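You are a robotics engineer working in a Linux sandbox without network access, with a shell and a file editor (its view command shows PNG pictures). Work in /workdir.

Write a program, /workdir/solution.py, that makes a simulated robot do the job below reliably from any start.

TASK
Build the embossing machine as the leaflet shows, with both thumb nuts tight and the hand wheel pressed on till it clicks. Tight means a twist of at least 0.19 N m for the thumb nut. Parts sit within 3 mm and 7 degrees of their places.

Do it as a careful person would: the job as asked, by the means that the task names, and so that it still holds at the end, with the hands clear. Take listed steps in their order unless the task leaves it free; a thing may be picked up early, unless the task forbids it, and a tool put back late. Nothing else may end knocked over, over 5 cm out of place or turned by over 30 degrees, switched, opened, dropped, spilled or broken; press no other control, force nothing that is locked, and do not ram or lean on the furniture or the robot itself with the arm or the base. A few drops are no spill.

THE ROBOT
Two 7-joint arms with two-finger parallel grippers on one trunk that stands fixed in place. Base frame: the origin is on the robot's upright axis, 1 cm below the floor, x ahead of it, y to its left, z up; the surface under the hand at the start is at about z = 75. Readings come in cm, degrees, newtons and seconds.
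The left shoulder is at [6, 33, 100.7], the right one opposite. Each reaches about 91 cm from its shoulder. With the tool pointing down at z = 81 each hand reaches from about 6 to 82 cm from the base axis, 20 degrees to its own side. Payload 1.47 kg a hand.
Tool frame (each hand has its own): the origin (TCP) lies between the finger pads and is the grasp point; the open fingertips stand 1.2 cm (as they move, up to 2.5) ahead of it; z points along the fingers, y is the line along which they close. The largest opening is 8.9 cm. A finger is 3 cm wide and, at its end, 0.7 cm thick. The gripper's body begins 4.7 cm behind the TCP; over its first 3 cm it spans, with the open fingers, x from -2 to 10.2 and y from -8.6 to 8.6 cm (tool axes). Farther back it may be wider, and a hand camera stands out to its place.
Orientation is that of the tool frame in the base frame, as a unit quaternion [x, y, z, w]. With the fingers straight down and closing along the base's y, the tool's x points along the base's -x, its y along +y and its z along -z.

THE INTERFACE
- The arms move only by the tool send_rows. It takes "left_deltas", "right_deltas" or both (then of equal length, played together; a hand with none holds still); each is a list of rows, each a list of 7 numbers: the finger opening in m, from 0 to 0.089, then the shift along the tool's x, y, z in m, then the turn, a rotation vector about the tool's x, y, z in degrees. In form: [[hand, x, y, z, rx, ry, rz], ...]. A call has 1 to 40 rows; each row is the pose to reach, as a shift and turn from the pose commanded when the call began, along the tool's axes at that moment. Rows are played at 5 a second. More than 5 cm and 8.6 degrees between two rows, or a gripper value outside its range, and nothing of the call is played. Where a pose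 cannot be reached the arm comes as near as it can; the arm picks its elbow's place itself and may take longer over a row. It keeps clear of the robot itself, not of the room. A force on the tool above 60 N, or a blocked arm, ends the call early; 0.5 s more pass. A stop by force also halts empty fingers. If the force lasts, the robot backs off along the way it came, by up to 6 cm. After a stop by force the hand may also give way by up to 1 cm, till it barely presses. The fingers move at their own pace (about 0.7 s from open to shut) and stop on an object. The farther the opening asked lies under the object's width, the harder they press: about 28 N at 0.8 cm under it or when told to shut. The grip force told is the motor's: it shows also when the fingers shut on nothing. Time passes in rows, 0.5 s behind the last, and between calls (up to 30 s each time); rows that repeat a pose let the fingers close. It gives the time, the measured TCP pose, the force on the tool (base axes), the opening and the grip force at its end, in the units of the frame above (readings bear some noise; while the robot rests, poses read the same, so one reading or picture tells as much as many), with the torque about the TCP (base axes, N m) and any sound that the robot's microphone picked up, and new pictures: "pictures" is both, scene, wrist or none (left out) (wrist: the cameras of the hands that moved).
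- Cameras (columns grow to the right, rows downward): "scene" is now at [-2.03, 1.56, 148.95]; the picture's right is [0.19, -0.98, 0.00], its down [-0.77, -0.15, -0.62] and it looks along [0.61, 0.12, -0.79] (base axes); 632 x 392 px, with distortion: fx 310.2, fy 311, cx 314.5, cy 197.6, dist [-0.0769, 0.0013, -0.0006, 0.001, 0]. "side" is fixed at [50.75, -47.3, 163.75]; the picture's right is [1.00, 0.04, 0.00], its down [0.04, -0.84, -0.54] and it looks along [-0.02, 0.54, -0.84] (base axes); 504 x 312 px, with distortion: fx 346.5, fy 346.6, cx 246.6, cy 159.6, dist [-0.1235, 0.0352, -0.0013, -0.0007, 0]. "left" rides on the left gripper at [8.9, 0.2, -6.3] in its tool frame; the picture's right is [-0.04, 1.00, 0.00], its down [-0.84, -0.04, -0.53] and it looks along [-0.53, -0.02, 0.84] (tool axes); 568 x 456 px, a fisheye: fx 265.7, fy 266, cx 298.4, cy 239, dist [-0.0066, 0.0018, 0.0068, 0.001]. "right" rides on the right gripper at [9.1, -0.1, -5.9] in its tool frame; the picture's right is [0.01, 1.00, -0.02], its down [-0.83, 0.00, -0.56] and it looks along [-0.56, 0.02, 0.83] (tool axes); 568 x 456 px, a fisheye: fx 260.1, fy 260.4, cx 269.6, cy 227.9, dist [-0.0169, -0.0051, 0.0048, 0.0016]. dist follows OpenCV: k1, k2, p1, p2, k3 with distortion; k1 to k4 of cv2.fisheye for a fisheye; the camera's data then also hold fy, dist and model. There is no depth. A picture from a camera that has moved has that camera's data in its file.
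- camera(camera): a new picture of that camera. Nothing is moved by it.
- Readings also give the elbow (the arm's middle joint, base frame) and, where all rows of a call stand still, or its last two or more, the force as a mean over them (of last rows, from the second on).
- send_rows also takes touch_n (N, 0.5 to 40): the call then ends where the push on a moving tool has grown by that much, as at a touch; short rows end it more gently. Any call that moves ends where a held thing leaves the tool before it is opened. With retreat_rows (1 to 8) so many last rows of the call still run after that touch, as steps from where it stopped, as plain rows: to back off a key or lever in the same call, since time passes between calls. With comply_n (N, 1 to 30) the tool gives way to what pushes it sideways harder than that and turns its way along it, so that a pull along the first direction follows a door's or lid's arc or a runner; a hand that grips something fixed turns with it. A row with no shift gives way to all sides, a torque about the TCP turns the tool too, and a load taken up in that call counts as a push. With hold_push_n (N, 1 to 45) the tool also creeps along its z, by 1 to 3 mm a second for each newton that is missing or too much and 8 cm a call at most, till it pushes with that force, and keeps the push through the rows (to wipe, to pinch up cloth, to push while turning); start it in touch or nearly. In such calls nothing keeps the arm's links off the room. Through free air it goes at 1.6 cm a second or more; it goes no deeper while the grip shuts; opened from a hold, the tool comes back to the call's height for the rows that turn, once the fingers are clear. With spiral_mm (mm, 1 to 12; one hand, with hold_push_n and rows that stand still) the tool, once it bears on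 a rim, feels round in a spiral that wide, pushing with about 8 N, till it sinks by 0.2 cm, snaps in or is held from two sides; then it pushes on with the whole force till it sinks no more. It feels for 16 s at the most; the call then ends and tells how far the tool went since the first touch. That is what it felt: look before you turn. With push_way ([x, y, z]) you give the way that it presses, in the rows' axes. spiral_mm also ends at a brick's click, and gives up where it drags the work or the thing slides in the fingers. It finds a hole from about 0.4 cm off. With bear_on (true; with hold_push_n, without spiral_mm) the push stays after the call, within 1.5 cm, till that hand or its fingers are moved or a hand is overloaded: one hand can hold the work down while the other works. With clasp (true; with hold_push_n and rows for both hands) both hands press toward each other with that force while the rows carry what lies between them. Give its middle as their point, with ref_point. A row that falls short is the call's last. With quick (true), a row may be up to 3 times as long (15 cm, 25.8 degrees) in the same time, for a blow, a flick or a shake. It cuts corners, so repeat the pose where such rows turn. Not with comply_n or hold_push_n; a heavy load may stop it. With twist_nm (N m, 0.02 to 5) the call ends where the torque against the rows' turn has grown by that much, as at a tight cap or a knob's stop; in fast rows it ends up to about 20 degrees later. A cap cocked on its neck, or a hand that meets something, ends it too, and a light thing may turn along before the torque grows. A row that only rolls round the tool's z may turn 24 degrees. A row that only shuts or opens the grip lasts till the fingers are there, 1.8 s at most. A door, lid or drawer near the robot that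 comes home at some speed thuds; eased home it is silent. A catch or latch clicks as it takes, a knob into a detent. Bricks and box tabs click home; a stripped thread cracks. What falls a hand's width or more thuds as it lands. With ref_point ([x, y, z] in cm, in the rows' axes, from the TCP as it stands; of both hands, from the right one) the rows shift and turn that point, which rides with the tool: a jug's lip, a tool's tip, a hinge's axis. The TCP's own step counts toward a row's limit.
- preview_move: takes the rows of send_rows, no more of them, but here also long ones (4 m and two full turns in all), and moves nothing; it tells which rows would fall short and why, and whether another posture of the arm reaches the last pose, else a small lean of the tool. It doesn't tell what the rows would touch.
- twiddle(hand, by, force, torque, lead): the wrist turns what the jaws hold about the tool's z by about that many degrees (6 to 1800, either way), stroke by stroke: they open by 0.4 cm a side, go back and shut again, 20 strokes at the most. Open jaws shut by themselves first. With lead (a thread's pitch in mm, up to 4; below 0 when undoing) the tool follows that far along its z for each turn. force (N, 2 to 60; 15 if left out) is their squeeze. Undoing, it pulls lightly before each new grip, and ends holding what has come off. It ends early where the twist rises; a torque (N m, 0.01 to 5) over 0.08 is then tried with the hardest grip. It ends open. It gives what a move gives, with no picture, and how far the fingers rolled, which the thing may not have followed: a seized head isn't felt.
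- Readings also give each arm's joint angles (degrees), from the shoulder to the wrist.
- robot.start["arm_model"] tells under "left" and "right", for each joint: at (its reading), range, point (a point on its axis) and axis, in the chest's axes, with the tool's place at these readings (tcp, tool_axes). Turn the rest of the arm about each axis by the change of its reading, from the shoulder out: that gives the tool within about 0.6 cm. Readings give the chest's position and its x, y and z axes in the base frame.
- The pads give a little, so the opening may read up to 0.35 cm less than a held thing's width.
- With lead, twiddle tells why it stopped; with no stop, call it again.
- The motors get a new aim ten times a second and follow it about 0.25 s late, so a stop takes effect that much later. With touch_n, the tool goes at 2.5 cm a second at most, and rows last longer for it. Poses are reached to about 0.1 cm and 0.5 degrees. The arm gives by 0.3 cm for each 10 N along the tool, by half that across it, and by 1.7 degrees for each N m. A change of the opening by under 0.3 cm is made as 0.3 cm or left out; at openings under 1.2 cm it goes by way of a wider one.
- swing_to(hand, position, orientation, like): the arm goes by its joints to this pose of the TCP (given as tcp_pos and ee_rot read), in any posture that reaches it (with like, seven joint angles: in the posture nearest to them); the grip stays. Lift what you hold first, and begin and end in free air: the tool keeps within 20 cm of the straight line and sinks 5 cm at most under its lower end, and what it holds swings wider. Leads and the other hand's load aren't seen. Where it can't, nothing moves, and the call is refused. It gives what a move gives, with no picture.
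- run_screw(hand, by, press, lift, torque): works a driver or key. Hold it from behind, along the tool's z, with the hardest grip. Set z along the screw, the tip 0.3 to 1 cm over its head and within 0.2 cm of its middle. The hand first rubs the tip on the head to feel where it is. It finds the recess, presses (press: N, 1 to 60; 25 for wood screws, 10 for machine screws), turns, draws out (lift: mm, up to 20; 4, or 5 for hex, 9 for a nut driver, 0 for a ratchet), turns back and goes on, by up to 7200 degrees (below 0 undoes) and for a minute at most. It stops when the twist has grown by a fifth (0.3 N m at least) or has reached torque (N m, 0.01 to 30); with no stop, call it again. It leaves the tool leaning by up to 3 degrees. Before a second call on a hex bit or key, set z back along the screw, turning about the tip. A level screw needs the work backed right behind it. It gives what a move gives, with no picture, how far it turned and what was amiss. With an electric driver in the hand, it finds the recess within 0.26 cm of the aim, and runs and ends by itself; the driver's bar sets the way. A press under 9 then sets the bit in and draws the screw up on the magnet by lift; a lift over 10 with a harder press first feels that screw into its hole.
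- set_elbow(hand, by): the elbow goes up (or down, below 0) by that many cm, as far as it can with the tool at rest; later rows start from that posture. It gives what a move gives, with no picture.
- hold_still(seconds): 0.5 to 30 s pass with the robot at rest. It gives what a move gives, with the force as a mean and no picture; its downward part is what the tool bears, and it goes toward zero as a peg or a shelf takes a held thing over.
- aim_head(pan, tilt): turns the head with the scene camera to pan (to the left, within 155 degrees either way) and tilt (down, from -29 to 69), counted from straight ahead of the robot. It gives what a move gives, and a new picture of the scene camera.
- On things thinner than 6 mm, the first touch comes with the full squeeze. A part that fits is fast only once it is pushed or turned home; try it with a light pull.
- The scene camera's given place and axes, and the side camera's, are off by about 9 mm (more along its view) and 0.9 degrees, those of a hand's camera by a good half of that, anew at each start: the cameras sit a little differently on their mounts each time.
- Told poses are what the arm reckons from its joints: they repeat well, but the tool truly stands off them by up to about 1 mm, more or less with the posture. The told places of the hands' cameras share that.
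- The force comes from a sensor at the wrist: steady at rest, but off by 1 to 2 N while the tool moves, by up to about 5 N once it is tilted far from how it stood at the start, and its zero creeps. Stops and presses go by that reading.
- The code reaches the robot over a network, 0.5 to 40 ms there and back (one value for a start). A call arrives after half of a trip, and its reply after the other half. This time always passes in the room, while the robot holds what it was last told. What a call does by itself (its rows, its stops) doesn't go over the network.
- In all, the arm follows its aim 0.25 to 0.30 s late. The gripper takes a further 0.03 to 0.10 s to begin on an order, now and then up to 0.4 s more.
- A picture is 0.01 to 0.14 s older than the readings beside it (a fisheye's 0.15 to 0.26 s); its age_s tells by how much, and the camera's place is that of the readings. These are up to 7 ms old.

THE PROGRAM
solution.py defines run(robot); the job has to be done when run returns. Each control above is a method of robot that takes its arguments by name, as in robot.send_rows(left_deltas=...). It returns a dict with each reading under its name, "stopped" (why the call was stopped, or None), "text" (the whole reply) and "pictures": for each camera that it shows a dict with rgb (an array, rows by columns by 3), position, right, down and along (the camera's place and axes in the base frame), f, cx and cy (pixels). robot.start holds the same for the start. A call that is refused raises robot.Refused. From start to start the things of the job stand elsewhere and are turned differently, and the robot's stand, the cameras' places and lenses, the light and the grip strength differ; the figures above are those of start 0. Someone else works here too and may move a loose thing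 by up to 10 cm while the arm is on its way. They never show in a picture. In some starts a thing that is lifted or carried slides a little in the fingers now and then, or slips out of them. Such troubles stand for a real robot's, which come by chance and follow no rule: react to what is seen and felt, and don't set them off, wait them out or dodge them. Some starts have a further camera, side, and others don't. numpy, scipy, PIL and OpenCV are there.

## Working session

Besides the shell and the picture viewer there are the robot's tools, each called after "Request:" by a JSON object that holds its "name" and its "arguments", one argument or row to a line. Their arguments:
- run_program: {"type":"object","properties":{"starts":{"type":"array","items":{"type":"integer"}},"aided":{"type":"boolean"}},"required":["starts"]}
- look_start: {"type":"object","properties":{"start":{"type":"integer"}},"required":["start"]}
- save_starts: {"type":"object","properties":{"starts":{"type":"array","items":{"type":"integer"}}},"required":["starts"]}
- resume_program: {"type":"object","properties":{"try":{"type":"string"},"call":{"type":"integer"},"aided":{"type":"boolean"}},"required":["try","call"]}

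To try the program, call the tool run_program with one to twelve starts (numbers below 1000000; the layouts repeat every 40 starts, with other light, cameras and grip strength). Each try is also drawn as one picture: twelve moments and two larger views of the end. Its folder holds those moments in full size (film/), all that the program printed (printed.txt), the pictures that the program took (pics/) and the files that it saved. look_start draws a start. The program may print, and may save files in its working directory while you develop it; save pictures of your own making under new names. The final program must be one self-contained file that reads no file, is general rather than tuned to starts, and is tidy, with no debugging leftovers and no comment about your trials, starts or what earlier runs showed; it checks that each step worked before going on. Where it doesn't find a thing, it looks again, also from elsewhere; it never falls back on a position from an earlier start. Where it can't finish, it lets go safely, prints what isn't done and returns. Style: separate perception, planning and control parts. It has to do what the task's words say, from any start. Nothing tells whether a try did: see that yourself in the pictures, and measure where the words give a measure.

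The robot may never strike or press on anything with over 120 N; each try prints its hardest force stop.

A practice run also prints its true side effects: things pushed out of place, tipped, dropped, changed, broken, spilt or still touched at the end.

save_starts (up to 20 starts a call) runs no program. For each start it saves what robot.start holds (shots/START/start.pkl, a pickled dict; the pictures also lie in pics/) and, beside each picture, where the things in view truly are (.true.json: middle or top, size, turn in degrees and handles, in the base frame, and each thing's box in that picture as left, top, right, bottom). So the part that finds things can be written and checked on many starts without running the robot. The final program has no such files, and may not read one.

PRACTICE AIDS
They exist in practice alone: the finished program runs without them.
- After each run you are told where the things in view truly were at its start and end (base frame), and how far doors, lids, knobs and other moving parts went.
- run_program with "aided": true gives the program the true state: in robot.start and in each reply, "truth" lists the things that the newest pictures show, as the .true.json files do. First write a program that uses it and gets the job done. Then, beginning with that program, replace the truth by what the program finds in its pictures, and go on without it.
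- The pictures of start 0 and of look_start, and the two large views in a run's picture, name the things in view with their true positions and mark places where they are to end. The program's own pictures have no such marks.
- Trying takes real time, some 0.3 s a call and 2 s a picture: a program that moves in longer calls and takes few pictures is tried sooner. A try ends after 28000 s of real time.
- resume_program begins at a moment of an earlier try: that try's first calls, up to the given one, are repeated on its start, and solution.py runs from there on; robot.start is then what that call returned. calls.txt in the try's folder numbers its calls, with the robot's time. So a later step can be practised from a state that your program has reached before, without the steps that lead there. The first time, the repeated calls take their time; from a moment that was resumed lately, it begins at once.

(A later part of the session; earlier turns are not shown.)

```bash
cd /workdir && cat src/d_finding.py src/h_bench.py
```

```text
MOUNT_SPREADS = [0.4, 0.4, 0.8, 0.25, 0.25, 0.25]
SHAKE_SPREADS = [0.02, 0.02, 0.02, 0.05, 0.05, 0.05]
LEVEL = [2, 2, 0, 0, 0, 10]
FREE = [1, 1, 1, 8, 8, 8]
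FRAME_SEEN, PART_SEEN, BOARD_SEEN, LOAD_SEEN = 0.36, 0.33, 0.22, 0.2


def mount_from_pads(views):
    """A first estimate of how far a hand's camera sits off its told place, from where it shows the finger pads."""
    shifts = grid(1.5, 0.125, np.arange(-2.2, 2.3, 0.2))
    scores = match_scores([(view, view.pads) for view in views],
                          shifts @ (inv(views[0].tool) @ views[0].pose)[:3, :3].T, 0.18)
    return views[0].mount_error @ shift(*-shifts[(scores - 0.02 * norm(shifts, axis=1)).argmax()])


def calibrate(frame, views_by_hand):
    """Fits the frame, its scale and the mounts of the hands' cameras together, and corrects the views."""
    listed = [(hand, view) for hand, views in enumerate(views_by_hand) for view in views]

    def split(values):
        steps = [from_step(step) for step in values[1:].reshape(-1, 6)]
        return Body("frame", frame.pose @ steps[0], frame.scale + values[0]), steps[1:], steps[-len(listed):]

    def sightings(values):
        body, mounts, shakes = split(values)
        pairs = []
        for (hand, view), shake in zip(listed, shakes):
            lens, told = view.pose @ inv(mounts[hand]), inv(view.told)
            pairs += [(view, body.at(lens @ shake @ told @ body.pose)), (view, view.pads.at(lens @ told @ view.tool))]
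        return pairs

    spreads = [0.1, 2, 2, 2, 0, 0, 9] + MOUNT_SPREADS * len(views_by_hand) + SHAKE_SPREADS * len(listed)
    guess = np.concatenate([np.zeros(7), *(to_step(views[0].mount_error) for views in views_by_hand), np.zeros(6 * len(listed))])
    values, support = fit_edges(sightings, spreads, (12, 9, 6, 4, 3, 2, 2), first_guess=guess)
    frame, mounts, _ = split(values)
    for hand, view in listed:
        view.correct(mounts[hand])
    return frame, support


def colour_spots(views, colour, size, centre, extent, count, screens=()):
    """The places on the level of the centre where a patch of that colour and size stands out most."""
    places = centre + grid(extent, size / 5)
    side = round(np.sqrt(len(places)))
    total, seen_by = np.zeros((side, side)), np.zeros((side, side))
    for view in views:
        shown = view.shows(places, view.screens(screens)).reshape(side, side).astype(float)
        tint = view.tint(view.pixels(places), colour).reshape(side, side)
        tint = shown * (tint - (np.median(tint[shown > 0]) if shown.any() else 0))
        inner, outer = (ndimage.gaussian_filter(tint, sigma) / (ndimage.gaussian_filter(shown, sigma) + 1e-3)
                        for sigma in (1.3, 4.0))
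        total += shown * (inner - 0.6 * outer)
        seen_by += shown
    value = total / (seen_by + 0.3)
    peaks = np.flatnonzero((value == ndimage.maximum_filter(value, 7)) & (value > 0.05))
    return places[peaks[np.argsort(-value.ravel()[peaks])[:count]]]


def spun(kind, place, scale, yaws, rest=np.eye(4)):
    return [Body(kind, shift(*place) @ turn("z", yaw) @ rest, scale) for yaw in yaws]


def merit_of(body, support, views, screens):
    """How surely, up to 1, the views show the body there: by its edges, its colour, and how much of it is in sight."""
    shares = sorted(len(view.outline(body, screens)[0]) / max(len(body.shape.edges_seen(carry(inv(body.placement), view.eye))), 1)
                    for view in views)
    in_sight = min(1.0, np.mean(shares[-2:]) / 0.75)
    return support * in_sight * likeness(body, views, screens)


def best_fit(bodies, views, spreads, reaches=(5, 3, 2, 2), screens=()):
    """The best of some guesses after each was moved onto its edges, and how well it matches (up to 1)."""
    fits = [refine(body, views, spreads, reaches, screens) for body in bodies]
    return max(((body, merit_of(body, support, views, screens)) for body, support in fits),
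               key=lambda fit: fit[1], default=(None, 0.0))


def find_frame_roughly(view, level):
    """The frame as the scene camera shows it, and how well it matches."""
    guesses = []
    for spot in colour_spots([view], "purple", 14, np.array([65, 0, level + DECK]), 45, 3):
        guesses += best_few(sweep(spun("frame", spot - (0, 0, DECK), 1.0, range(-180, 0, 10)), [view], grid(5, 0.5), 0.7))
    return best_fit(guesses, [view], LEVEL)


def align_scene(view, frame):
    """Shifts the scene camera so that it shows the frame where the hands' cameras found it."""
    shown = best_fit(best_few(sweep([frame], [view], grid(4, 0.4), 0.5)), [view], [2, 2, 0, 0, 0, 1])[0]
    view.correct(inv(view.told) @ shift(*(frame.middle - shown.middle)) @ view.pose)


def find_boards(view, frame):
    """The two dark boards on which the kit is laid out, and how well the poorer one matches."""
    fits = {"roller board": [], "fittings board": []}
    for spot in colour_spots([view], "dark", 16, frame.pose[:3, 3], 42, 6):
        for kind, found in fits.items():
            guesses = sweep(spun(kind, spot, frame.scale, range(-180, 0, 6)), [view], grid(7, 0.5), 0.7, [frame])
            found.append(best_fit(best_few(guesses), [view], LEVEL, screens=[frame]))
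    pairs = [(a, b) for a, b in itertools.product(*fits.values()) if gap(a[0].pose, b[0].pose)[0] > 17]
    a, b = max(pairs, key=lambda pair: pair[0][1] + pair[1][1], default=[(None, 0.0)] * 2)
    return [a[0], b[0]], min(a[1], b[1])


def find_leaflet(views, frame):
    """The leaflet, which stands behind the kit, and how well it matches."""
    guesses = spun("leaflet", frame.pose[:3, 3] + (30, 0, 0), 1.0, range(-135, -44, 3))
    return best_fit(best_few(sweep(guesses, views, grid(24, 0.8), 1.4), 6), views, LEVEL, (9, 5, 3, 2), [frame])


def find_table_edge(view, things):
    """A point on the table's front edge, and the direction into the table."""
    corners = np.vstack([carry(thing.placement, thing.shape.solids[0]) for thing in things])
    middle, best = np.r_[corners[:, :2].mean(0), corners[:, 2].min()], (0, None, None)
    for yaw in range(-16, 17):
        inward, along = turn("z", yaw)[:3, :2].T
        depths = ((corners - middle) @ inward).min() + np.arange(1.0, -22, -0.25)
        points = middle + depths[:, None, None] * inward + np.arange(-40, 40, 2.0)[:, None] * along
        colours = np.log(np.maximum(view.colours(view.pixels(points)), 0) + 10)
        steps = np.percentile(norm(colours[4:] - colours[:-4], axis=2), 35, axis=1)
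        first = np.argmax(steps > 0.5 * steps.max())
        first += steps[first:first + 5].argmax()
        if steps[first] > best[0]:
            best = steps[first], middle + depths[first + 2] * inward, inward
    return best[1:]


def refit_board(board, views, screens):
    """A board fitted anew from close by, and how well it matches."""
    guesses = spun(board.kind, board.pose[:3, 3], board.scale, heading(board.pose) + np.arange(0, 360, 90))
    guesses = best_few(sweep(guesses, views, grid(3, 0.3), 0.5, screens), 4)
    return best_fit(guesses, views, LEVEL, (8, 5, 3, 2), screens)


# How parts are looked for: the size and height of the patch of colour that they show (none, where their colour
# tells too little), how far they may lie from its middle, the pitch of the search, the step and the period of
# their yaw when upright, and the heights over the ground at which rails, cradles or a peg may carry them.
SEARCHES = {
    "platform": ((5.5, 3.7), 3.0, 0.35, 9, 180, (0,)),
    "bridge": ((7.0, 1.3), 5.4, 0.45, 6, 180, (0.1, 0.8, 1.5)),
    "wheel": ((4.0, 3.9), 2.1, 0.3, 12, 360, (0, 0.65)),
    "block": ((1.7, 1.1), 0.9, 0.15, 18, 360, (0,)),
    "nut": (None, 2.4, 0.2, 15, NUT_FLAT, (0,)),
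    "short roller": (None, 3.0, 0.5, 8, 360, (0, 0.6)),
}


def search_kind(kind):
    """Both rollers are looked for by what they have in common."""
    return "short roller" if kind == "long roller" else kind


def settle(guesses, views, world):
    """The best fit of a resting part. It is taken to lie askew only where that matches clearly better."""
    levelled, reaches, screens = guesses, (6, 4, 3, 2, 2), world.things()
    if guesses[0].kind.endswith("roller"):
        levelled = guesses = guesses[:3] + [guess.at(guess.pose @ turn("z", 180)) for guess in guesses[:2]]
    if guesses[0].radius < 3:
        reaches, lying = (3, 2, 2), [laid_flat(guess, world.ground(guess.middle[None])[0]) for guess in guesses]
        levelled = [flat if np.less(gap(flat.pose, guess.pose), (0.35, 8)).all() else guess for flat, guess in zip(lying, guesses)]
    level, askew = best_fit(levelled, views, LEVEL, reaches, screens), best_fit(guesses, views, FREE, reaches, screens)
    return askew if askew[1] > level[1] + (0.03 if levelled == guesses else 0.12) else level


def overlap(a, b):
    """Whether two bodies claim the same room."""
    return a.kind == b.kind and norm(a.middle - b.middle) < 0.5 * a.radius or (b.distance(a.probes) < -0.1).mean() > 0.15


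def find_parts(kind, rests, count, views, centre, extent, world):
    """The best matches of a part round a place on the table, apart from the others, with their merits."""
    patch, stray, pitch, step, period, heights = SEARCHES[kind]
    part, others, centre = Body(kind, np.eye(4), world.scale), world.things(), np.r_[centre[:2], world.table]
    if patch:
        above = (0, 0, BOARD + patch[1])
        spots = colour_spots(views, COLOURS[kind], patch[0], centre + above, extent, 2 * count + 3, others) - above
    else:
        spots = centre + grid(max(extent - stray, 0), 2 * stray)
    candidates = []
    for spot in spots:
        fits = []
        for tipped, rest in enumerate(rests):
            shifts = grid(stray, pitch, part.scale * np.array((0,) if tipped else heights))
            shifts[:, 2] += world.ground(spot + shifts) - world.table
            guesses = [part.at(set_on(part, spot, turn("z", yaw) @ rest)) for yaw in range(0, 360 if tipped else period, step)]
            fits += sweep(guesses, views, shifts, 1.3 * pitch, others if stray < 1 else ())[:3]
        candidates.append((best_few(fits, 4), ranked(fits)[0][1]))
    found = []
    for body, merit in ranked(settle(guesses, views, world) for guesses in best_few(candidates, 2 * count + 3)):
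        rivals = [world.frame, world.leaflet] + world.fitted + world.loose + [other for other, _ in found]
        if world.inside_edge(body.middle) > 0 and not any(overlap(body, other) for other in rivals):
            found.append((body, merit))
    return found[:count]


def refit_part(part, views, world):
    """A part that was seen before, fitted anew near its place, and how well it matches."""
    pitch, yaws = (0.15, range(-18, 19, 9)) if part.radius < 3 else (0.25, (-5, 0, 5))
    turned = [part.at(shift(*part.middle) @ turn("z", yaw) @ shift(*-part.middle) @ part.pose) for yaw in yaws]
    return settle([part] + best_few(sweep(turned, views, grid(5 * pitch, pitch), 1.3 * pitch, world.things())), views, world)


def refit_frame(world, views, pose):
    """The frame fitted anew near a pose, and the share of its edges found."""
    frame, spreads = world.frame.at(pose), [1, 1, 0.02, 0, 0, 5]
    screens = [part.at(pose @ part.pose) for part in world.built.values()] + world.loose
    turned = [frame.at(pose @ turn("z", yaw)) for yaw in np.linspace(-6, 6, 9)]
    fits = [refine(guess, views, spreads, (4, 3, 2, 2), screens)
            for guess in [frame] + best_few(sweep(turned, views, grid(0.9, 0.1), 0.13, screens), 2)]
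    fits.append(refine(frame, views, spreads, (8, 5, 3, 2, 2), screens))
    return max(fits, key=lambda fit: fit[1] - 0.1 * gap(fit[0].pose, pose)[0])


def find_moved_frame(world, views):
    """The frame wherever it has been pushed, and the share of its edges found."""
    machine = world.machine
    guesses = [machine.at(machine.pose @ turn("z", yaw)) for yaw in range(-60, 61, 4)]
    poses = [refine(guess, views, LEVEL, (14, 10, 7, 5, 3))[0].pose for guess in best_few(sweep(guesses, views, grid(12, 0.4), 0.5), 6)]
    return ranked(refit_frame(world, views, pose) for pose in poses + [machine.pose])[0]


def refit_load(load, views, screens):
    """A held part, in the tool's axes, as the views show it, and the share of its edges found.

    It is taken to have slid along the pads, or swivelled between them, only where that matches clearly better.
    """
    def slid(pose, step):
        return shift(z=1.5) @ from_step(step) @ shift(z=-1.5) @ pose

    def edges_shown(held):
        return len(views[0].outline(held.at(tool @ held.pose), screens)[0])

    def fit(guess, slide, swivel, reaches, doubt):
        step, support = fit_edges(lambda step: [(view, load.at(view.tool @ slid(guess, step))) for view in views],
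                                  [slide, 0.02, slide, 0.1, swivel, 0.1], reaches, screens)
        seen = load.at(slid(guess, step))
        support *= min(1.0, edges_shown(seen) / max(edges_shown(load), 1))
        unsure = small and norm(seen.middle - load.middle) < 0.2 and gap(seen.pose, load.pose)[1] < 3
        return (load if unsure else seen, support), support - doubt * (1.0 if small else 0.3)

    small, tool = load.radius < 3, views[0].tool
    fits = [fit(load.pose, 0.02, 0.1, (3, 2, 2), 0.0), fit(load.pose, 0.12, 0.1, (9, 6, 4, 2, 2), 0.05),
            fit(load.pose, 0.2, 6, (12, 9, 6, 4, 3, 2, 2), 0.15)]
    if ranked(fits)[0][1] < 0.25:
        swivelled = [load.at(tool @ slid(load.pose, (0, 0, 0, 0, angle, 0))) for angle in range(-70, 71, 5)]
        shifts = grid(1.5, 0.1)[:, [0, 2, 1]] @ tool[:3, :3].T
        fits += [fit(inv(tool) @ guess.pose, 0.1, 4, (4, 3, 2, 2), 0.15) for guess in best_few(sweep(swivelled, views, shifts, 0.13, screens))]
    return best_few(fits)[0]


def find_seated(part, way_in, views, screens):
    """A part as the views show it in its seat or short of it, and how surely (up to 1) it is there."""
    spins = [part.at(part.pose @ turn("z", yaw)) for yaw in (range(0, NUT_FLAT, 9) if part.kind == "nut" else (0,))]
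    short = best_few(sweep(spins, views, np.linspace(0, 1, 15)[:, None] * way_in, 0.2, screens))[0]
    fits = []
    for guess, doubt in ((part, 0.0), (short, 0.1)):
        seen, support = refine(guess, views, [0.2, 0.2, 0.2, 3, 3, 5], screens=screens)
        merit = support * (1.0 if part.kind == "wheel" else np.sqrt(contrast(seen, views, screens)))
        fits.append(((seen, merit), merit - doubt))
    return best_few(fits)[0]


def shaft_end_merit(roller, views, screens):
    """How clearly a roller shows the longer shaft that takes the hand wheel."""
    return refine(Body("shaft end", roller.pose, roller.scale), views, [0.01, 0.01, 0, 0, 0, 0], (2,), screens)[1]


class World:
    """What is known of the table and of the things on it."""

    def __init__(self, frame, leaflet):
        self.frame, self.leaflet = frame, leaflet
        self.table = frame.pose[2, 3]
        self.boards, self.edge = [], None
        self.loose, self.built = [], {}

    @property
    def scale(self):
        return self.frame.scale

    @property
    def fitted(self):
        return [part.at(self.frame.pose @ part.pose) for part in self.built.values()]

    @property
    def machine(self):
        """The frame and the parts in it as one body."""
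        solids = [carry(part.placement, solid) / self.scale for part in self.built.values() for solid in part.shape.solids]
        return Body("machine", self.frame.pose, self.scale, Shape(self.frame.shape.solids + solids, 0.4))

    def things(self, but=None):
        return [thing for thing in [self.frame, self.leaflet] + self.fitted + self.boards + self.loose if thing is not but]

    def ground(self, places):
        """The height of the table, board, deck or bridge under each place."""
        slabs = [(board, BOARD) for board in self.boards] + [(self.frame, DECK)]
        slabs += [(part, BRIDGE_PLATE) for part in self.fitted if part.kind == "bridge"]
        heights = np.full(len(places), self.table)
        for slab, thickness in slabs:
            top = slab.pose[2, 3] + self.scale * thickness
            heights[slab.distance(places * (1, 1, 0) + (0, 0, top - 0.2)) < 0] = top
        return heights

    def inside_edge(self, points):
        """How far points lie behind the table's front edge."""
        return (points - self.edge[0]) @ self.edge[1]


# =====================================================================================================
# Control: moving about the table and looking at it
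# =====================================================================================================

TOLD_TABLE = 74.5
KIT = {"bridge": 1, "short roller": 2, "platform": 2, "wheel": 1, "block": 4, "nut": 2}


class Bench:
    """Both arms at the table, with what is known of it. One arm works while the other waits aside."""

    def __init__(self, robot):
        self.link = Link(robot)
        self.arms = {side: Arm(self.link, side) for side in ("left", "right")}
        self.world, self.parked = None, set()
        self.trails, self.astray = {}, []

    def other(self, arm):
        return self.arms["left" if arm.side == "right" else "right"]

    def nearest_arm(self, point):
        return min(self.arms.values(), key=lambda arm: norm(point - arm.reach.shoulder))

    def room(self, arm, headroom=0.0):
        """The clearance of the hand and its load, as a function of its pose."""
        other, opening = self.other(arm), max(arm.grip, arm.opening)
        things = [hand_at(other.pose, other.opening)] + (self.world.things() if self.world else [])
        floor = headroom + (self.world.table if self.world else TOLD_TABLE)
        loads = [arm.load] if arm.load else []
        return lambda pose: clearance([hand_at(pose, opening)] + [load.at(pose @ load.pose) for load in loads], things, floor)

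    def travel(self, arm, poses, headroom=0.0):
        """Goes to the first of the poses, in a posture from which the others can be reached."""
        posture, strain = arm.reach.posture(poses)
        if not np.isfinite(strain):
            posture, strain = arm.reach.posture(poses[:1])
        if not np.isfinite(strain):
            raise Trouble(f"the {arm.side} arm does not reach")
        arm.travel(poses[0], posture, self.room(arm, headroom), (self.world.table if self.world else TOLD_TABLE) + 10)

    def park(self, arm):
        if arm not in self.parked:
            place = np.array([32, 42 * np.sign(arm.reach.shoulder[1]), 112])
            yaw = arm.reach.bearing(place) + 180 - arm.reach.roll_sense * np.clip(arm.joints[6], -120, 120)
            self.travel(arm, [shift(*place) @ turn("z", yaw) @ TOOL_DOWN], 0 if self.world else 13)
            self.parked.add(arm)

    def go(self, arm, poses, headroom=0.0):
        self.park(self.other(arm))
        self.parked.discard(arm)
        self.travel(arm, poses, headroom)

    def views_by(self, arm, target, distances, slant, headroom=4.0, earlier=()):
        """Pictures of the target from different sides, one for each distance from which the hand can look."""
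        views = []
        for distance in distances:
            plan = plan_view(arm.reach, arm.joints, target, self.room(arm, headroom), distance,
                             [view.eye for view in list(earlier) + views], slant)
            if plan:
                self.go(arm, plan[:1], headroom)
                views.append(arm.look())
        return views

    def views_of(self, arm, *request):
        """Such pictures by this hand, wide open, or else by the other."""
        for hand in (arm, self.other(arm)):
            if not hand.load:
                hand.grip = WIDE_OPEN
            if views := self.views_by(hand, *request):
                return views
        raise Trouble("the hands find no place to look from")

    def scene_view(self, pan):
        for arm in self.arms.values():
            self.park(arm)
        return View(self.link.call("aim_head", pan=float(pan), tilt=47.0)["pictures"]["scene"])

    def survey(self):
        """Finds the frame, the leaflet, the boards and the parts."""
        for pan in (0, 25, -25):
            scene = self.scene_view(pan)
            frame, merit = find_frame_roughly(scene, TOLD_TABLE)
            if merit > FRAME_SEEN:
                break
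        else:
            raise Trouble("the frame is not to be seen")
        # Until the leaflet is found, the hands keep off the room behind the frame.
        world = self.world = World(frame, Body("leaflet", shift(23) @ shift(*frame.pose[:3, 3]) @ turn("z", -90)))
        frame_views = self.calibrate_hands()
        for pan in np.degrees(np.arctan2(*world.frame.pose[1::-1, 3])) + np.array([0, 12, -12]):
            scene = self.scene_view(pan)
            align_scene(scene, world.frame)
            world.leaflet = find_leaflet([scene] + frame_views, world.frame)[0]
            boards, merit = find_boards(scene, world.frame)
            note('boards', round(merit, 2))
            if merit > BOARD_SEEN:
                world.boards, world.loose, world.edge = boards, [], find_table_edge(scene, boards + [world.frame])
                if self.survey_board(1) and self.survey_board(0):
                    return
        raise Trouble("the boards with the parts are not to be seen")

    def survey_board(self, n):
        """Looks at a board from close by and finds the parts round it. Returns whether the board is there."""
        world, board = self.world, self.world.boards[n]
        views = self.views_of(self.nearest_arm(board.middle), board.pose[:3, 3], (24, 24, 24), 18, 6.0)
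        world.boards[n], merit = refit_board(board, views, [world.frame])
        note('board', round(merit, 2))
        if merit > BOARD_SEEN:
            for kind in KIT:
                if (kind in ROLLER_BOARD_KINDS) == (board.kind == "roller board"):
                    self.register(kind, views, board.pose[:3, 3], 9 if kind == "short roller" else 20)
        return merit > BOARD_SEEN

    def calibrate_hands(self):
        """Looks at the frame with both hands, which tells its place, the kit's scale and the cameras' mounts."""
        world, views_by_hand = self.world, []
        for arm in self.arms.values():
            views = []
            for distance, arm.grip in ((26, WIDE_OPEN), (18, 4.0), (22, WIDE_OPEN)):
                placed = bool(views or views_by_hand)
                views += self.views_by(arm, world.frame.pose[:3, 3] + (0, 0, 4), [distance], 30, 6 if placed else 12, views)
                if not views:
                    raise Trouble(f"the {arm.side} hand finds no place to look from")
                if not placed:
                    world.frame = self.frame_in(views)
            mount_error = mount_from_pads(views)
            for view in views:
                view.correct(mount_error)
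            views_by_hand.append(views)
        frame, support = calibrate(self.frame_in(views_by_hand[0]), views_by_hand)
        if support < 0.55:
            raise Trouble("the frame could not be measured")
        world.frame, world.table = frame, frame.pose[2, 3]
        for arm, views in zip(self.arms.values(), views_by_hand):
            arm.mount_error = views[0].mount_error
        return sum(views_by_hand, [])

    def frame_in(self, views):
        guesses = spun("frame", self.world.frame.pose[:3, 3], 1.0, range(-180, 0, 5))
        return best_few(sweep(guesses, views, grid(12, 0.5, (-1.5, -0.5, 0.5)), 0.7))[0]

    def missing(self, kind):
        kind = search_kind(kind)
        return KIT[kind] - sum(search_kind(part.kind) == kind for part in self.world.loose + self.world.fitted)

    def register(self, kind, views, centre, extent):
        """Takes note of the missing parts of a kind that the views show round the centre."""
        world, count = self.world, self.missing(kind)
        fits = find_parts(search_kind(kind), RESTS[kind][:1], count, views, centre, extent, world)
        if len(RESTS[kind]) > 1 and sum(merit > PART_SEEN * (1.4 if part.radius < 3 else 1) for part, merit in fits) < count:
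            fits = find_parts(kind, RESTS[kind], count, views, centre, extent, world)
        note('found', kind, [(round(float(m), 2), round(tilt(b.pose)), b.middle.round(1).tolist()) for b, m in fits])
        found = [body for body, merit in fits if merit > PART_SEEN]
        if kind.endswith("roller") and found and not any(part.kind == "long roller" for part in world.things()):
            longest, merit = ranked((roller, shaft_end_merit(roller, views, world.things())) for roller in found)[0]
            if merit > 0.2 or len(found) == count:
                found[found.index(longest)] = Body("long roller", longest.pose, longest.scale)
        world.loose += found

    def lose(self, kind, *places):
        """Takes note that a part has gone astray near these places."""
        self.trails[kind] = list(places) + self.trails.get(kind, [])[:2]
        self.astray += [(kind, place) for place in places]

    def look_round(self, kind, place):
        place = np.r_[place[:2], self.world.table]
        try:
            self.register(kind, self.views_of(self.nearest_arm(place), place, (22, 22, 22), 25, 6.0), place, 15)
        except Trouble as trouble:
            print(f"looking for the {kind}: {trouble}")

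    def search(self, kind):
        """Looks for the parts that went astray; then, until one of this kind is known, all over the table."""
        world = self.world
        while self.astray:
            lost, place = self.astray.pop(0)
            if self.missing(lost):
                self.look_round(lost, place)
        places = self.trails.get(kind, []) + [world.boards[kind not in ROLLER_BOARD_KINDS].middle, world.frame.middle]
        further = [place for place in places[0] + grid(90, 18) + (9, 9, 0)
                   if world.inside_edge(place) > -4 and norm((place - self.nearest_arm(place).reach.shoulder)[:2]) < 80]
        for place in places + sorted(further, key=lambda place: norm(place - places[0]))[:10]:
            if not any(part.kind == kind for part in world.loose):
                self.look_round(kind, place)
        if not any(part.kind == kind for part in world.loose):
            raise Trouble(f"no {kind} is to be seen")
```

```bash
cd /workdir && cat src/g_arm.py src/c_vision.py
```

```text
# =====================================================================================================
# Control: the arms
# =====================================================================================================

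class Trouble(Exception):
    """A step did not go as it should."""


def persist(title, step, attempts):
    """Tries a step until it goes without trouble. Returns whether it did."""
    for _ in range(attempts):
        try:
            step()
            return True
        except Trouble as trouble:
            note('TROUBLE', trouble)
            print(f"{title}: {trouble}")
    return False


class Link:
    """The robot's controls, keeping the latest readings."""

    def __init__(self, robot):
        self.robot, self.reply, self.clicked = robot, robot.start, False

    def call(self, control, **arguments):
        try:
            reply = getattr(self.robot, control)(**arguments)
        except self.robot.Refused as refusal:
            raise Trouble(f"{control} was refused: {refusal}") from refusal
        if "left_tcp_pos" in reply:
            self.reply = reply
        self.clicked |= any(sound in str(reply.get("heard")) for sound in ("snap", "click"))
        return reply


class Arm:
    """One arm with its gripper and camera."""

    def __init__(self, link, side):
        self.link, self.side = link, side
        chest = shift(*link.reply["chest position"])
        chest[:3, :3] = np.array(link.reply["chest axes"]).T
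        self.reach = Reach(link.robot.start["arm_model"][side], chest)
        self.grip = min(self.opening, WIDE_OPEN)
        self.mount_error = np.eye(4)
        self.load, self.load_width = None, 0.0

    def reading(self, name):
        return np.array(self.link.reply[f"{self.side}_{name}"], float)

    @property
    def pose(self):
        pose = shift(*self.reading("tcp_pos"))
        pose[:3, :3] = Rotation.from_quat(self.reading("ee_rot")).as_matrix()
        return pose

    @property
    def joints(self):
        return self.reading("joint angles")

    @property
    def opening(self):
        return float(self.reading("grip_width"))

    @property
    def force(self):
        return self.reading("mean force" if f"{self.side}_mean force" in self.link.reply else "contact_force")

    @property
    def held(self):
        """The load, which is kept in the tool's axes, at its place in the room."""
        return self.load.at(self.pose @ self.load.pose)

    def roll_left(self, sense):
        """How far the wrist can still roll about the tool's z, forward (1) or back (-1)."""
        return self.reach.limits[6, 1] - 18 - sense * self.reach.roll_sense * self.joints[6]

    def rows(self, poses):
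        steps = [to_step(inv(self.pose) @ pose) for pose in poses]
        return [[min(self.grip / 100, 0.089), *(step[:3] / 100).tolist(), *step[3:].tolist()] for step in steps]

    def send(self, poses, **options):
        return self.link.call("send_rows", **{f"{self.side}_deltas": self.rows(poses)}, **options)

    def follow(self, way, pace=3.0, spin=8.0, rest=0, **options):
        """Moves through the poses, at most so many cm and degrees a row, and rests for some rows."""
        poses = [self.pose]
        for goal in way:
            start, (distance, angle) = poses[-1], gap(poses[-1], goal)
            count = int(max(distance / pace, angle / spin)) + 1
            poses += [between(start, goal, (k + 1) / count) for k in range(count)]
        poses = poses[1:] + poses[-1:] * rest
        for first in range(0, len(poses), 40):
            distance, angle = gap(self.pose, poses[first])
            if distance > 4.9 or angle > max(spin, 8.0) + 0.5:
                break
            if self.send(poses[first:first + 40], **options)["stopped"]:
                break
        return self.link.reply

    def move(self, pose, **options):
        return self.follow([pose], **options)

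    def roll(self, angle, spin, wait=0, **options):
        """Rolls about the tool's z by at most so many degrees a row, after waiting for some rows."""
        angles = np.r_[np.zeros(wait), np.linspace(0, angle, int(np.ceil(abs(angle) / spin)) + 1)[1:], angle]
        return self.send([self.pose @ turn("z", angle) for angle in angles], **options)

        self.grip = float(np.clip(opening, 0.0, WIDE_OPEN))
        return self.send([self.pose] * 2)

    def swing(self, pose, posture):
        return self.link.call("swing_to", hand=self.side, position=pose[:3, 3].tolist(), like=posture.tolist(),
                              orientation=Rotation.from_matrix(pose[:3, :3]).as_quat().tolist())

    def travel(self, pose, posture, room, lowest):
        """Goes through free air to the pose, and arrives in about that posture."""
        way = plan_way(self.reach, self.pose, self.joints, pose, posture, room, lowest)
        if way is None:
            raise Trouble(f"the {self.side} arm finds no free way")
        reply = self.follow(way, rest=2)
        distance, angle = gap(self.pose, pose)
        if not reply["stopped"] and (distance > 0.5 or angle > 2 or abs(self.joints - posture)[[2, 6]].max() > 15):
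            reply = self.swing(pose, posture)
        distance, angle = gap(self.pose, pose)
        if reply["stopped"] or distance > 1 or angle > 4:
            raise Trouble(f"the {self.side} arm did not arrive: {reply['stopped'] or 'it fell short'}")

    def look(self):
        picture = self.link.call("camera", camera=self.side)["pictures"][self.side]
        view = View(picture, self.pose, self.opening, self.mount_error)
        view.riders += [self.held] if self.load else []
        return view


# =====================================================================================================
# Perception: pictures, and the matching of shapes against them
# =====================================================================================================

class View:
    """One picture, with its lens and its camera's place."""

    def __init__(self, picture, tool=None, opening=None, mount_error=None):
        self.rgb = np.asarray(picture["rgb"], np.float32)
        self.focal = np.array([picture["f"], picture.get("fy", picture["f"])])
        self.centre = np.array([picture["cx"], picture["cy"]])
        self.fisheye = picture.get("model") == "fisheye"
        self.lens = np.asarray(picture.get("dist", np.zeros(5)), float)
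        self.told = shift(*picture["position"])
        axes = np.array([picture["right"], picture["down"], picture["along"]], float).T
        self.told[:3, :3] = Rotation.from_matrix(axes).as_matrix()
        self.tool = tool
        self.riders = [] if tool is None else [Body("hand", tool, shape=hand_shape(round(opening, 1), False))]
        self.pads = None if tool is None else Body("pads", tool, shape=pads_shape(round(opening, 2)))
        self.correct(np.eye(4) if mount_error is None else mount_error)
        self.smooth = cv2.GaussianBlur(self.rgb, (0, 0), 0.6)
        self.usable = self._usable_pixels()
        self._edge_maps = {}

    def correct(self, mount_error):
        self.mount_error, self.pose = mount_error, self.told @ mount_error
        self.eye = self.pose[:3, 3]

    def _usable_pixels(self):
        """All but the margin, and the black corners of a fisheye's picture."""
        usable = np.zeros(self.rgb.shape[:2], bool)
        usable[4:-4, 4:-4] = True
        if self.fisheye:
            rows, columns = np.indices(usable.shape)
            radius = np.hypot(columns - self.centre[0], rows - self.centre[1])
            usable &= radius < np.percentile(radius[self.smooth.max(2) > 30], 99.8) - 6
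        return usable

    def _bend(self, angle):
        k1, k2, k3, k4 = self.lens[:4].tolist()
        square = angle * angle
        return angle * (1 + square * (k1 + square * (k2 + square * (k3 + square * k4))))

    def pixels_of_local(self, local):
        if self.fisheye:
            aside = np.hypot(local[..., 0], local[..., 1]) + 1e-12
            flat = local[..., :2] * (self._bend(np.arctan2(aside, local[..., 2])) / aside)[..., None]
        else:
            x, y = np.moveaxis(local[..., :2] / np.maximum(local[..., 2:], 1e-3), -1, 0)
            k1, k2, p1, p2, k3 = self.lens
            r2 = np.minimum(x * x + y * y, 3.0)
            radial = 1 + r2 * (k1 + r2 * (k2 + r2 * k3))
            flat = np.stack([x * radial + 2 * p1 * x * y + p2 * (r2 + 2 * x * x),
                             y * radial + 2 * p2 * x * y + p1 * (r2 + 2 * y * y)], -1)
        return flat * self.focal + self.centre

    def pixels(self, points):
        return self.pixels_of_local((points - self.eye) @ self.pose[:3, :3])

    def rays(self, pixels):
        flat = (np.asarray(pixels, float) - self.centre) / self.focal
        if self.fisheye:
            bent = norm(flat, axis=-1, keepdims=True) + 1e-12
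            angle = bent
            for _ in range(8):
                angle = angle + bent - self._bend(angle)
            local = np.concatenate([flat * np.sin(angle) / bent, np.cos(angle)], -1)
        else:
            flat = cv2.undistortPoints(flat.reshape(-1, 1, 2), np.eye(3), self.lens).reshape(flat.shape)
            local = unit(np.concatenate([flat, np.ones_like(flat[..., :1])], -1))
        return local @ self.pose[:3, :3].T

    def cells(self, pixels):
        """Row and column indices of pixel places, held within the picture."""
        rows, columns = self.usable.shape
        return (np.clip(pixels[..., 1] + 0.5, 0, rows - 1).astype(int),
                np.clip(pixels[..., 0] + 0.5, 0, columns - 1).astype(int))

    def colours(self, pixels):
        grid = pixels.astype(np.float32).reshape(len(pixels), -1, 2)
        return cv2.remap(self.smooth, grid, None, cv2.INTER_CUBIC).reshape(pixels.shape[:-1] + (3,))

    def tint(self, pixels, colour):
        """How strongly the pixels have that colour, on a logarithmic scale."""
        red, green, blue = np.log(self.smooth[self.cells(pixels)] + 10).T
        return {"purple": 3 * (0.65 * blue + 0.35 * red - green), "brass": (red + green) / 2 - blue,
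                "white": np.minimum(2.5 * blue - 1.5 * red, 4 * green - 3 * blue), "dark": -np.maximum(green, blue)}[colour]

    def screens(self, others=(), but=None):
        """The others, with the hand that carries the camera, and its load."""
        return list(others) + [rider for rider in self.riders if rider.kind != but]

    def shows(self, points, screens=()):
        """Whether points lie in the picture, and behind none of the screens."""
        seen = self.usable[self.cells(self.pixels(points))]
        for screen in screens:
            toward = unit(points - self.eye)
            passing = norm(np.cross(toward, screen.middle - self.eye), axis=1) < screen.radius
            index = np.flatnonzero(seen & passing)
            if len(index):
                seen[index] = ~screen.blocks(points[index] - 0.15 * toward[index], self.eye)
        return seen

    def outline(self, body, screens=()):
        """Indices, pixels and pixel normals of the body's edge points that this view shows."""
        placement = body.placement
        index = body.shape.edges_seen(carry(inv(placement), self.eye))
        screens = screens if body.kind == "pads" else self.screens(screens, body.kind)
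        index = index[self.shows(carry(placement, body.shape.points[index]), screens)]
        pixels = self.pixels(carry(placement, body.shape.points[index]))
        ahead = self.pixels(carry(placement, body.shape.points[index] + 0.01 * body.shape.tangents[index]))
        return index, pixels, unit(ahead - pixels)[:, ::-1] * (1, -1)

    def edge_maps(self, spread):
        """Edge strength, up to 100, for eight directions, spread over so many pixels; a crossing edge counts against."""
        if spread not in self._edge_maps:
            soft = cv2.GaussianBlur(self.rgb, (0, 0), 1.0)
            dx, dy = (cv2.Sobel(soft, cv2.CV_32F, a, 1 - a, scale=0.125) for a in (1, 0))
            double = np.stack([(dx * dx - dy * dy).sum(2), 2 * (dx * dy).sum(2)], -1)
            energy = norm(double, axis=2)
            floor = (1.2 + 0.025 * soft.mean(2)) ** 2 + 0.7 * cv2.GaussianBlur(energy, (0, 0), 1.5)
            double *= (self.usable / (energy + floor))[..., None]
            maps = []
            for angle in np.arange(8) * np.pi / 4:
                strength = np.clip(1.5 * double @ np.float32([np.cos(angle), np.sin(angle)]), 0, 1) ** 2
                wide = cv2.dilate(cv2.blur(strength, (2, 2)), np.ones((2 * spread - 1,) * 2, np.uint8))
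                maps.append(cv2.GaussianBlur(wide, (0, 0), 0.5 * spread))
            self._edge_maps[spread] = (100 * np.stack(maps) - 40 * np.roll(maps, 4, axis=0)).astype(np.int8)
        return self._edge_maps[spread]

    def nearest_edges(self, pixels, normals, reach):
        """For each pixel, how far along its normal a like-directed edge lies, and how clear that is (0 to 1)."""
        steps = np.arange(-reach - 1, reach + 1.01, 0.5)
        along = normals[:, ::-1] * (1, -1)
        patch = self.colours(pixels[:, None, None] + steps[:, None, None] * normals[:, None, None]
                             + np.array([-1.5, 0, 1.5])[:, None] * along[:, None, None])
        profile = patch.mean(2)
        slope = norm(profile[:, 2:] - profile[:, :-2], axis=2)
        skew = norm(patch[:, 2:-2, 2] - patch[:, 2:-2, 0], axis=2) / 3
        before, peak, after = slope[:, :-2], slope[:, 1:-1], slope[:, 2:]
        floor = 1.5 + 0.02 * profile[:, 2:-2].mean(2)
        merit = np.sqrt(peak / floor) * np.exp(-0.9 * (steps[2:-2] / reach) ** 2)
        merit *= (peak >= before) & (peak > after) & (peak > floor) & (skew < 0.6 * peak)
        best = np.arange(len(pixels)), merit.argmax(1)
        fraction = 0.5 * (before - after)[best] / np.minimum((before - 2 * peak + after)[best], -1e-6)
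        clearness = np.clip((peak / floor)[best] / 3, 0, 1) * (merit[best] > 0)
        return steps[2:-2][best[1]] + 0.5 * np.clip(fraction, -1, 1), clearness


def edge_equations(sightings, values, free, reach, screens):
    """For all edge points: how they move with the free parameters, how far off they lie, and how clear that is."""
    nudged = [sightings(values + 1e-3 * np.eye(len(values))[k]) for k in free]
    slopes, misses, weights = [np.zeros((0, len(free)))], [[]], [[]]
    for n, (view, body) in enumerate(sightings(values)):
        index, pixels, normals = view.outline(body, screens)
        if len(index):
            miss, clearness = view.nearest_edges(pixels, normals, reach)
            moved = np.array([carry(other[n][1].placement, other[n][1].shape.points[index]) for other in nudged])
            slopes.append(((view.pixels(moved) - pixels) * normals).sum(2).T / 1e-3)
            misses.append(miss)
            weights.append(clearness)
    return np.vstack(slopes), np.concatenate(misses), np.concatenate(weights)


def fit_edges(sightings, spreads, reaches, screens=(), first_guess=0.0):
    """Finds the parameters under which modelled edges lie best on the edges in the pictures.

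    sightings(parameters) lists (view, body). The parameters are expected within their spreads of zero.
    Returns them, with the share of the edge points that found their edge.
    """
    spreads = np.asarray(spreads, float)
    free = np.flatnonzero(spreads)
    values, support = np.zeros(len(spreads)) + first_guess, 0.0
    for reach in reaches:
        slopes, misses, weights = edge_equations(sightings, values, free, reach, screens)
        stiffness, change = 2 / spreads[free] ** 2, np.zeros(len(free))
        for tolerance in np.maximum(0.6, reach * np.array([0.6, 0.4, 0.3, 0.2, 0.2])):
            trust = weights / (1 + ((misses - slopes @ change) / tolerance) ** 2) ** 2
            change = np.linalg.solve(slopes.T * trust @ slopes + np.diag(stiffness),
                                     slopes.T * trust @ misses - stiffness * values[free])
        values[free] += change
        support = weights[abs(misses - slopes @ change) < 1.0].sum() / max(len(misses), 20)
    return values, support


def refine(body, views, spreads, reaches=(5, 3, 2, 2), screens=(), axes=np.eye(3)):
    """The body moved onto its edges in the views, and the share of its edges found.

    The spreads tell how far it may shift along the axes and turn about them, round its middle.
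    """
    pivot = shift(*body.middle)
    pivot[:3, :3] = axes
    local = inv(pivot) @ body.pose

    def moved(step):
        return body.at(pivot @ from_step(step) @ local)

    step, support = fit_edges(lambda step: list(itertools.product(views, [moved(step)])), spreads, reaches, screens)
    return moved(step), support


def contrast(body, views, screens=()):
    """How clearly, up to 1, the body's colour ends at its outline."""
    if body.kind not in COLOURS:
        return 1.0
    steps = []
    for view in views:
        _, pixels, normals = view.outline(body, screens)
        if len(pixels):
            sides = [pixels + 2.2 * normals, pixels - 2.2 * normals]
            hits = [body.blocks(view.eye + 300 * view.rays(side), view.eye).astype(int) for side in sides]
            step = (hits[0] - hits[1]) * np.subtract(*(view.tint(side, COLOURS[body.kind]) for side in sides))
            steps += np.clip(step[hits[0] != hits[1]] / 0.25, -1, 1).tolist()
    return max(sum(steps), 0.0) / max(len(steps), 15)


def likeness(body, views, screens):
    """How clearly, up to 1, the body shows its colour, a nut its dark hole, and a roller its dark gear."""
    if body.kind in DARK_MARKS:
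        points = carry(body.placement, DARK_MARKS[body.kind])
        facing = [view for view in views if body.kind != "nut" or unit(view.eye - body.middle) @ body.pose[:3, 2] > 0.4]
        tints = [view.tint(view.pixels(points), "dark") for view in facing if view.shows(points, view.screens()).all()]
        if facing:
            return np.mean([np.clip((tint[:8].mean() - np.sort(tint[8:])[-2]) / 0.2, 0, 1) for tint in tints] or [0.0])
    return np.sqrt(contrast(body, views, screens))


def match_scores(sightings, shifts, pitch, screens=()):
    """How well the edges of bodies match their views, for shifts that lie a pitch apart in the bodies' axes."""
    scores, count = np.zeros(len(shifts)), 0
    for view, body in sightings:
        index, _, normals = view.outline(body, screens)
        if len(index) < 8:
            continue
        keep = np.unique(np.linspace(0, len(index) - 1, 70).astype(int))
        spread = int(np.clip(round(0.6 * pitch * view.focal[0] / norm(body.middle - view.eye)), 1, 6))
        directions = np.round(np.arctan2(normals[keep, 1], normals[keep, 0]) * 8 / np.pi).astype(int) % 8
        seen_from = inv(view.pose) @ body.pose
        local = carry(seen_from, body.scale * body.shape.points[index[keep]]).astype(np.float32)
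        cells = view.cells(view.pixels_of_local(local + (shifts @ seen_from[:3, :3].T).astype(np.float32)[:, None]))
        scores += view.edge_maps(spread)[(directions, *cells)].sum(1) / 100
        count += len(keep)
    return scores / max(count, 30)


def sweep(bodies, views, shifts, pitch, screens=()):
    """Each of the bodies at the shift where it matches best, with its score, the best first."""
    found = []
    for body in bodies:
        scores = match_scores([(view, body) for view in views], shifts @ body.pose[:3, :3], pitch, screens)
        found.append((body.at(shift(*shifts[scores.argmax()]) @ body.pose), scores.max()))
    return ranked(found)


def ranked(fits):
    return sorted(fits, key=lambda fit: -fit[1])


def best_few(fits, count=3):
    return [body for body, _ in ranked(fits)[:count]]


def grid(extent, pitch, heights=(0.0,)):
    line = pitch * np.arange(-round(extent / pitch), round(extent / pitch) + 1)
    return box(line, line, heights)
```

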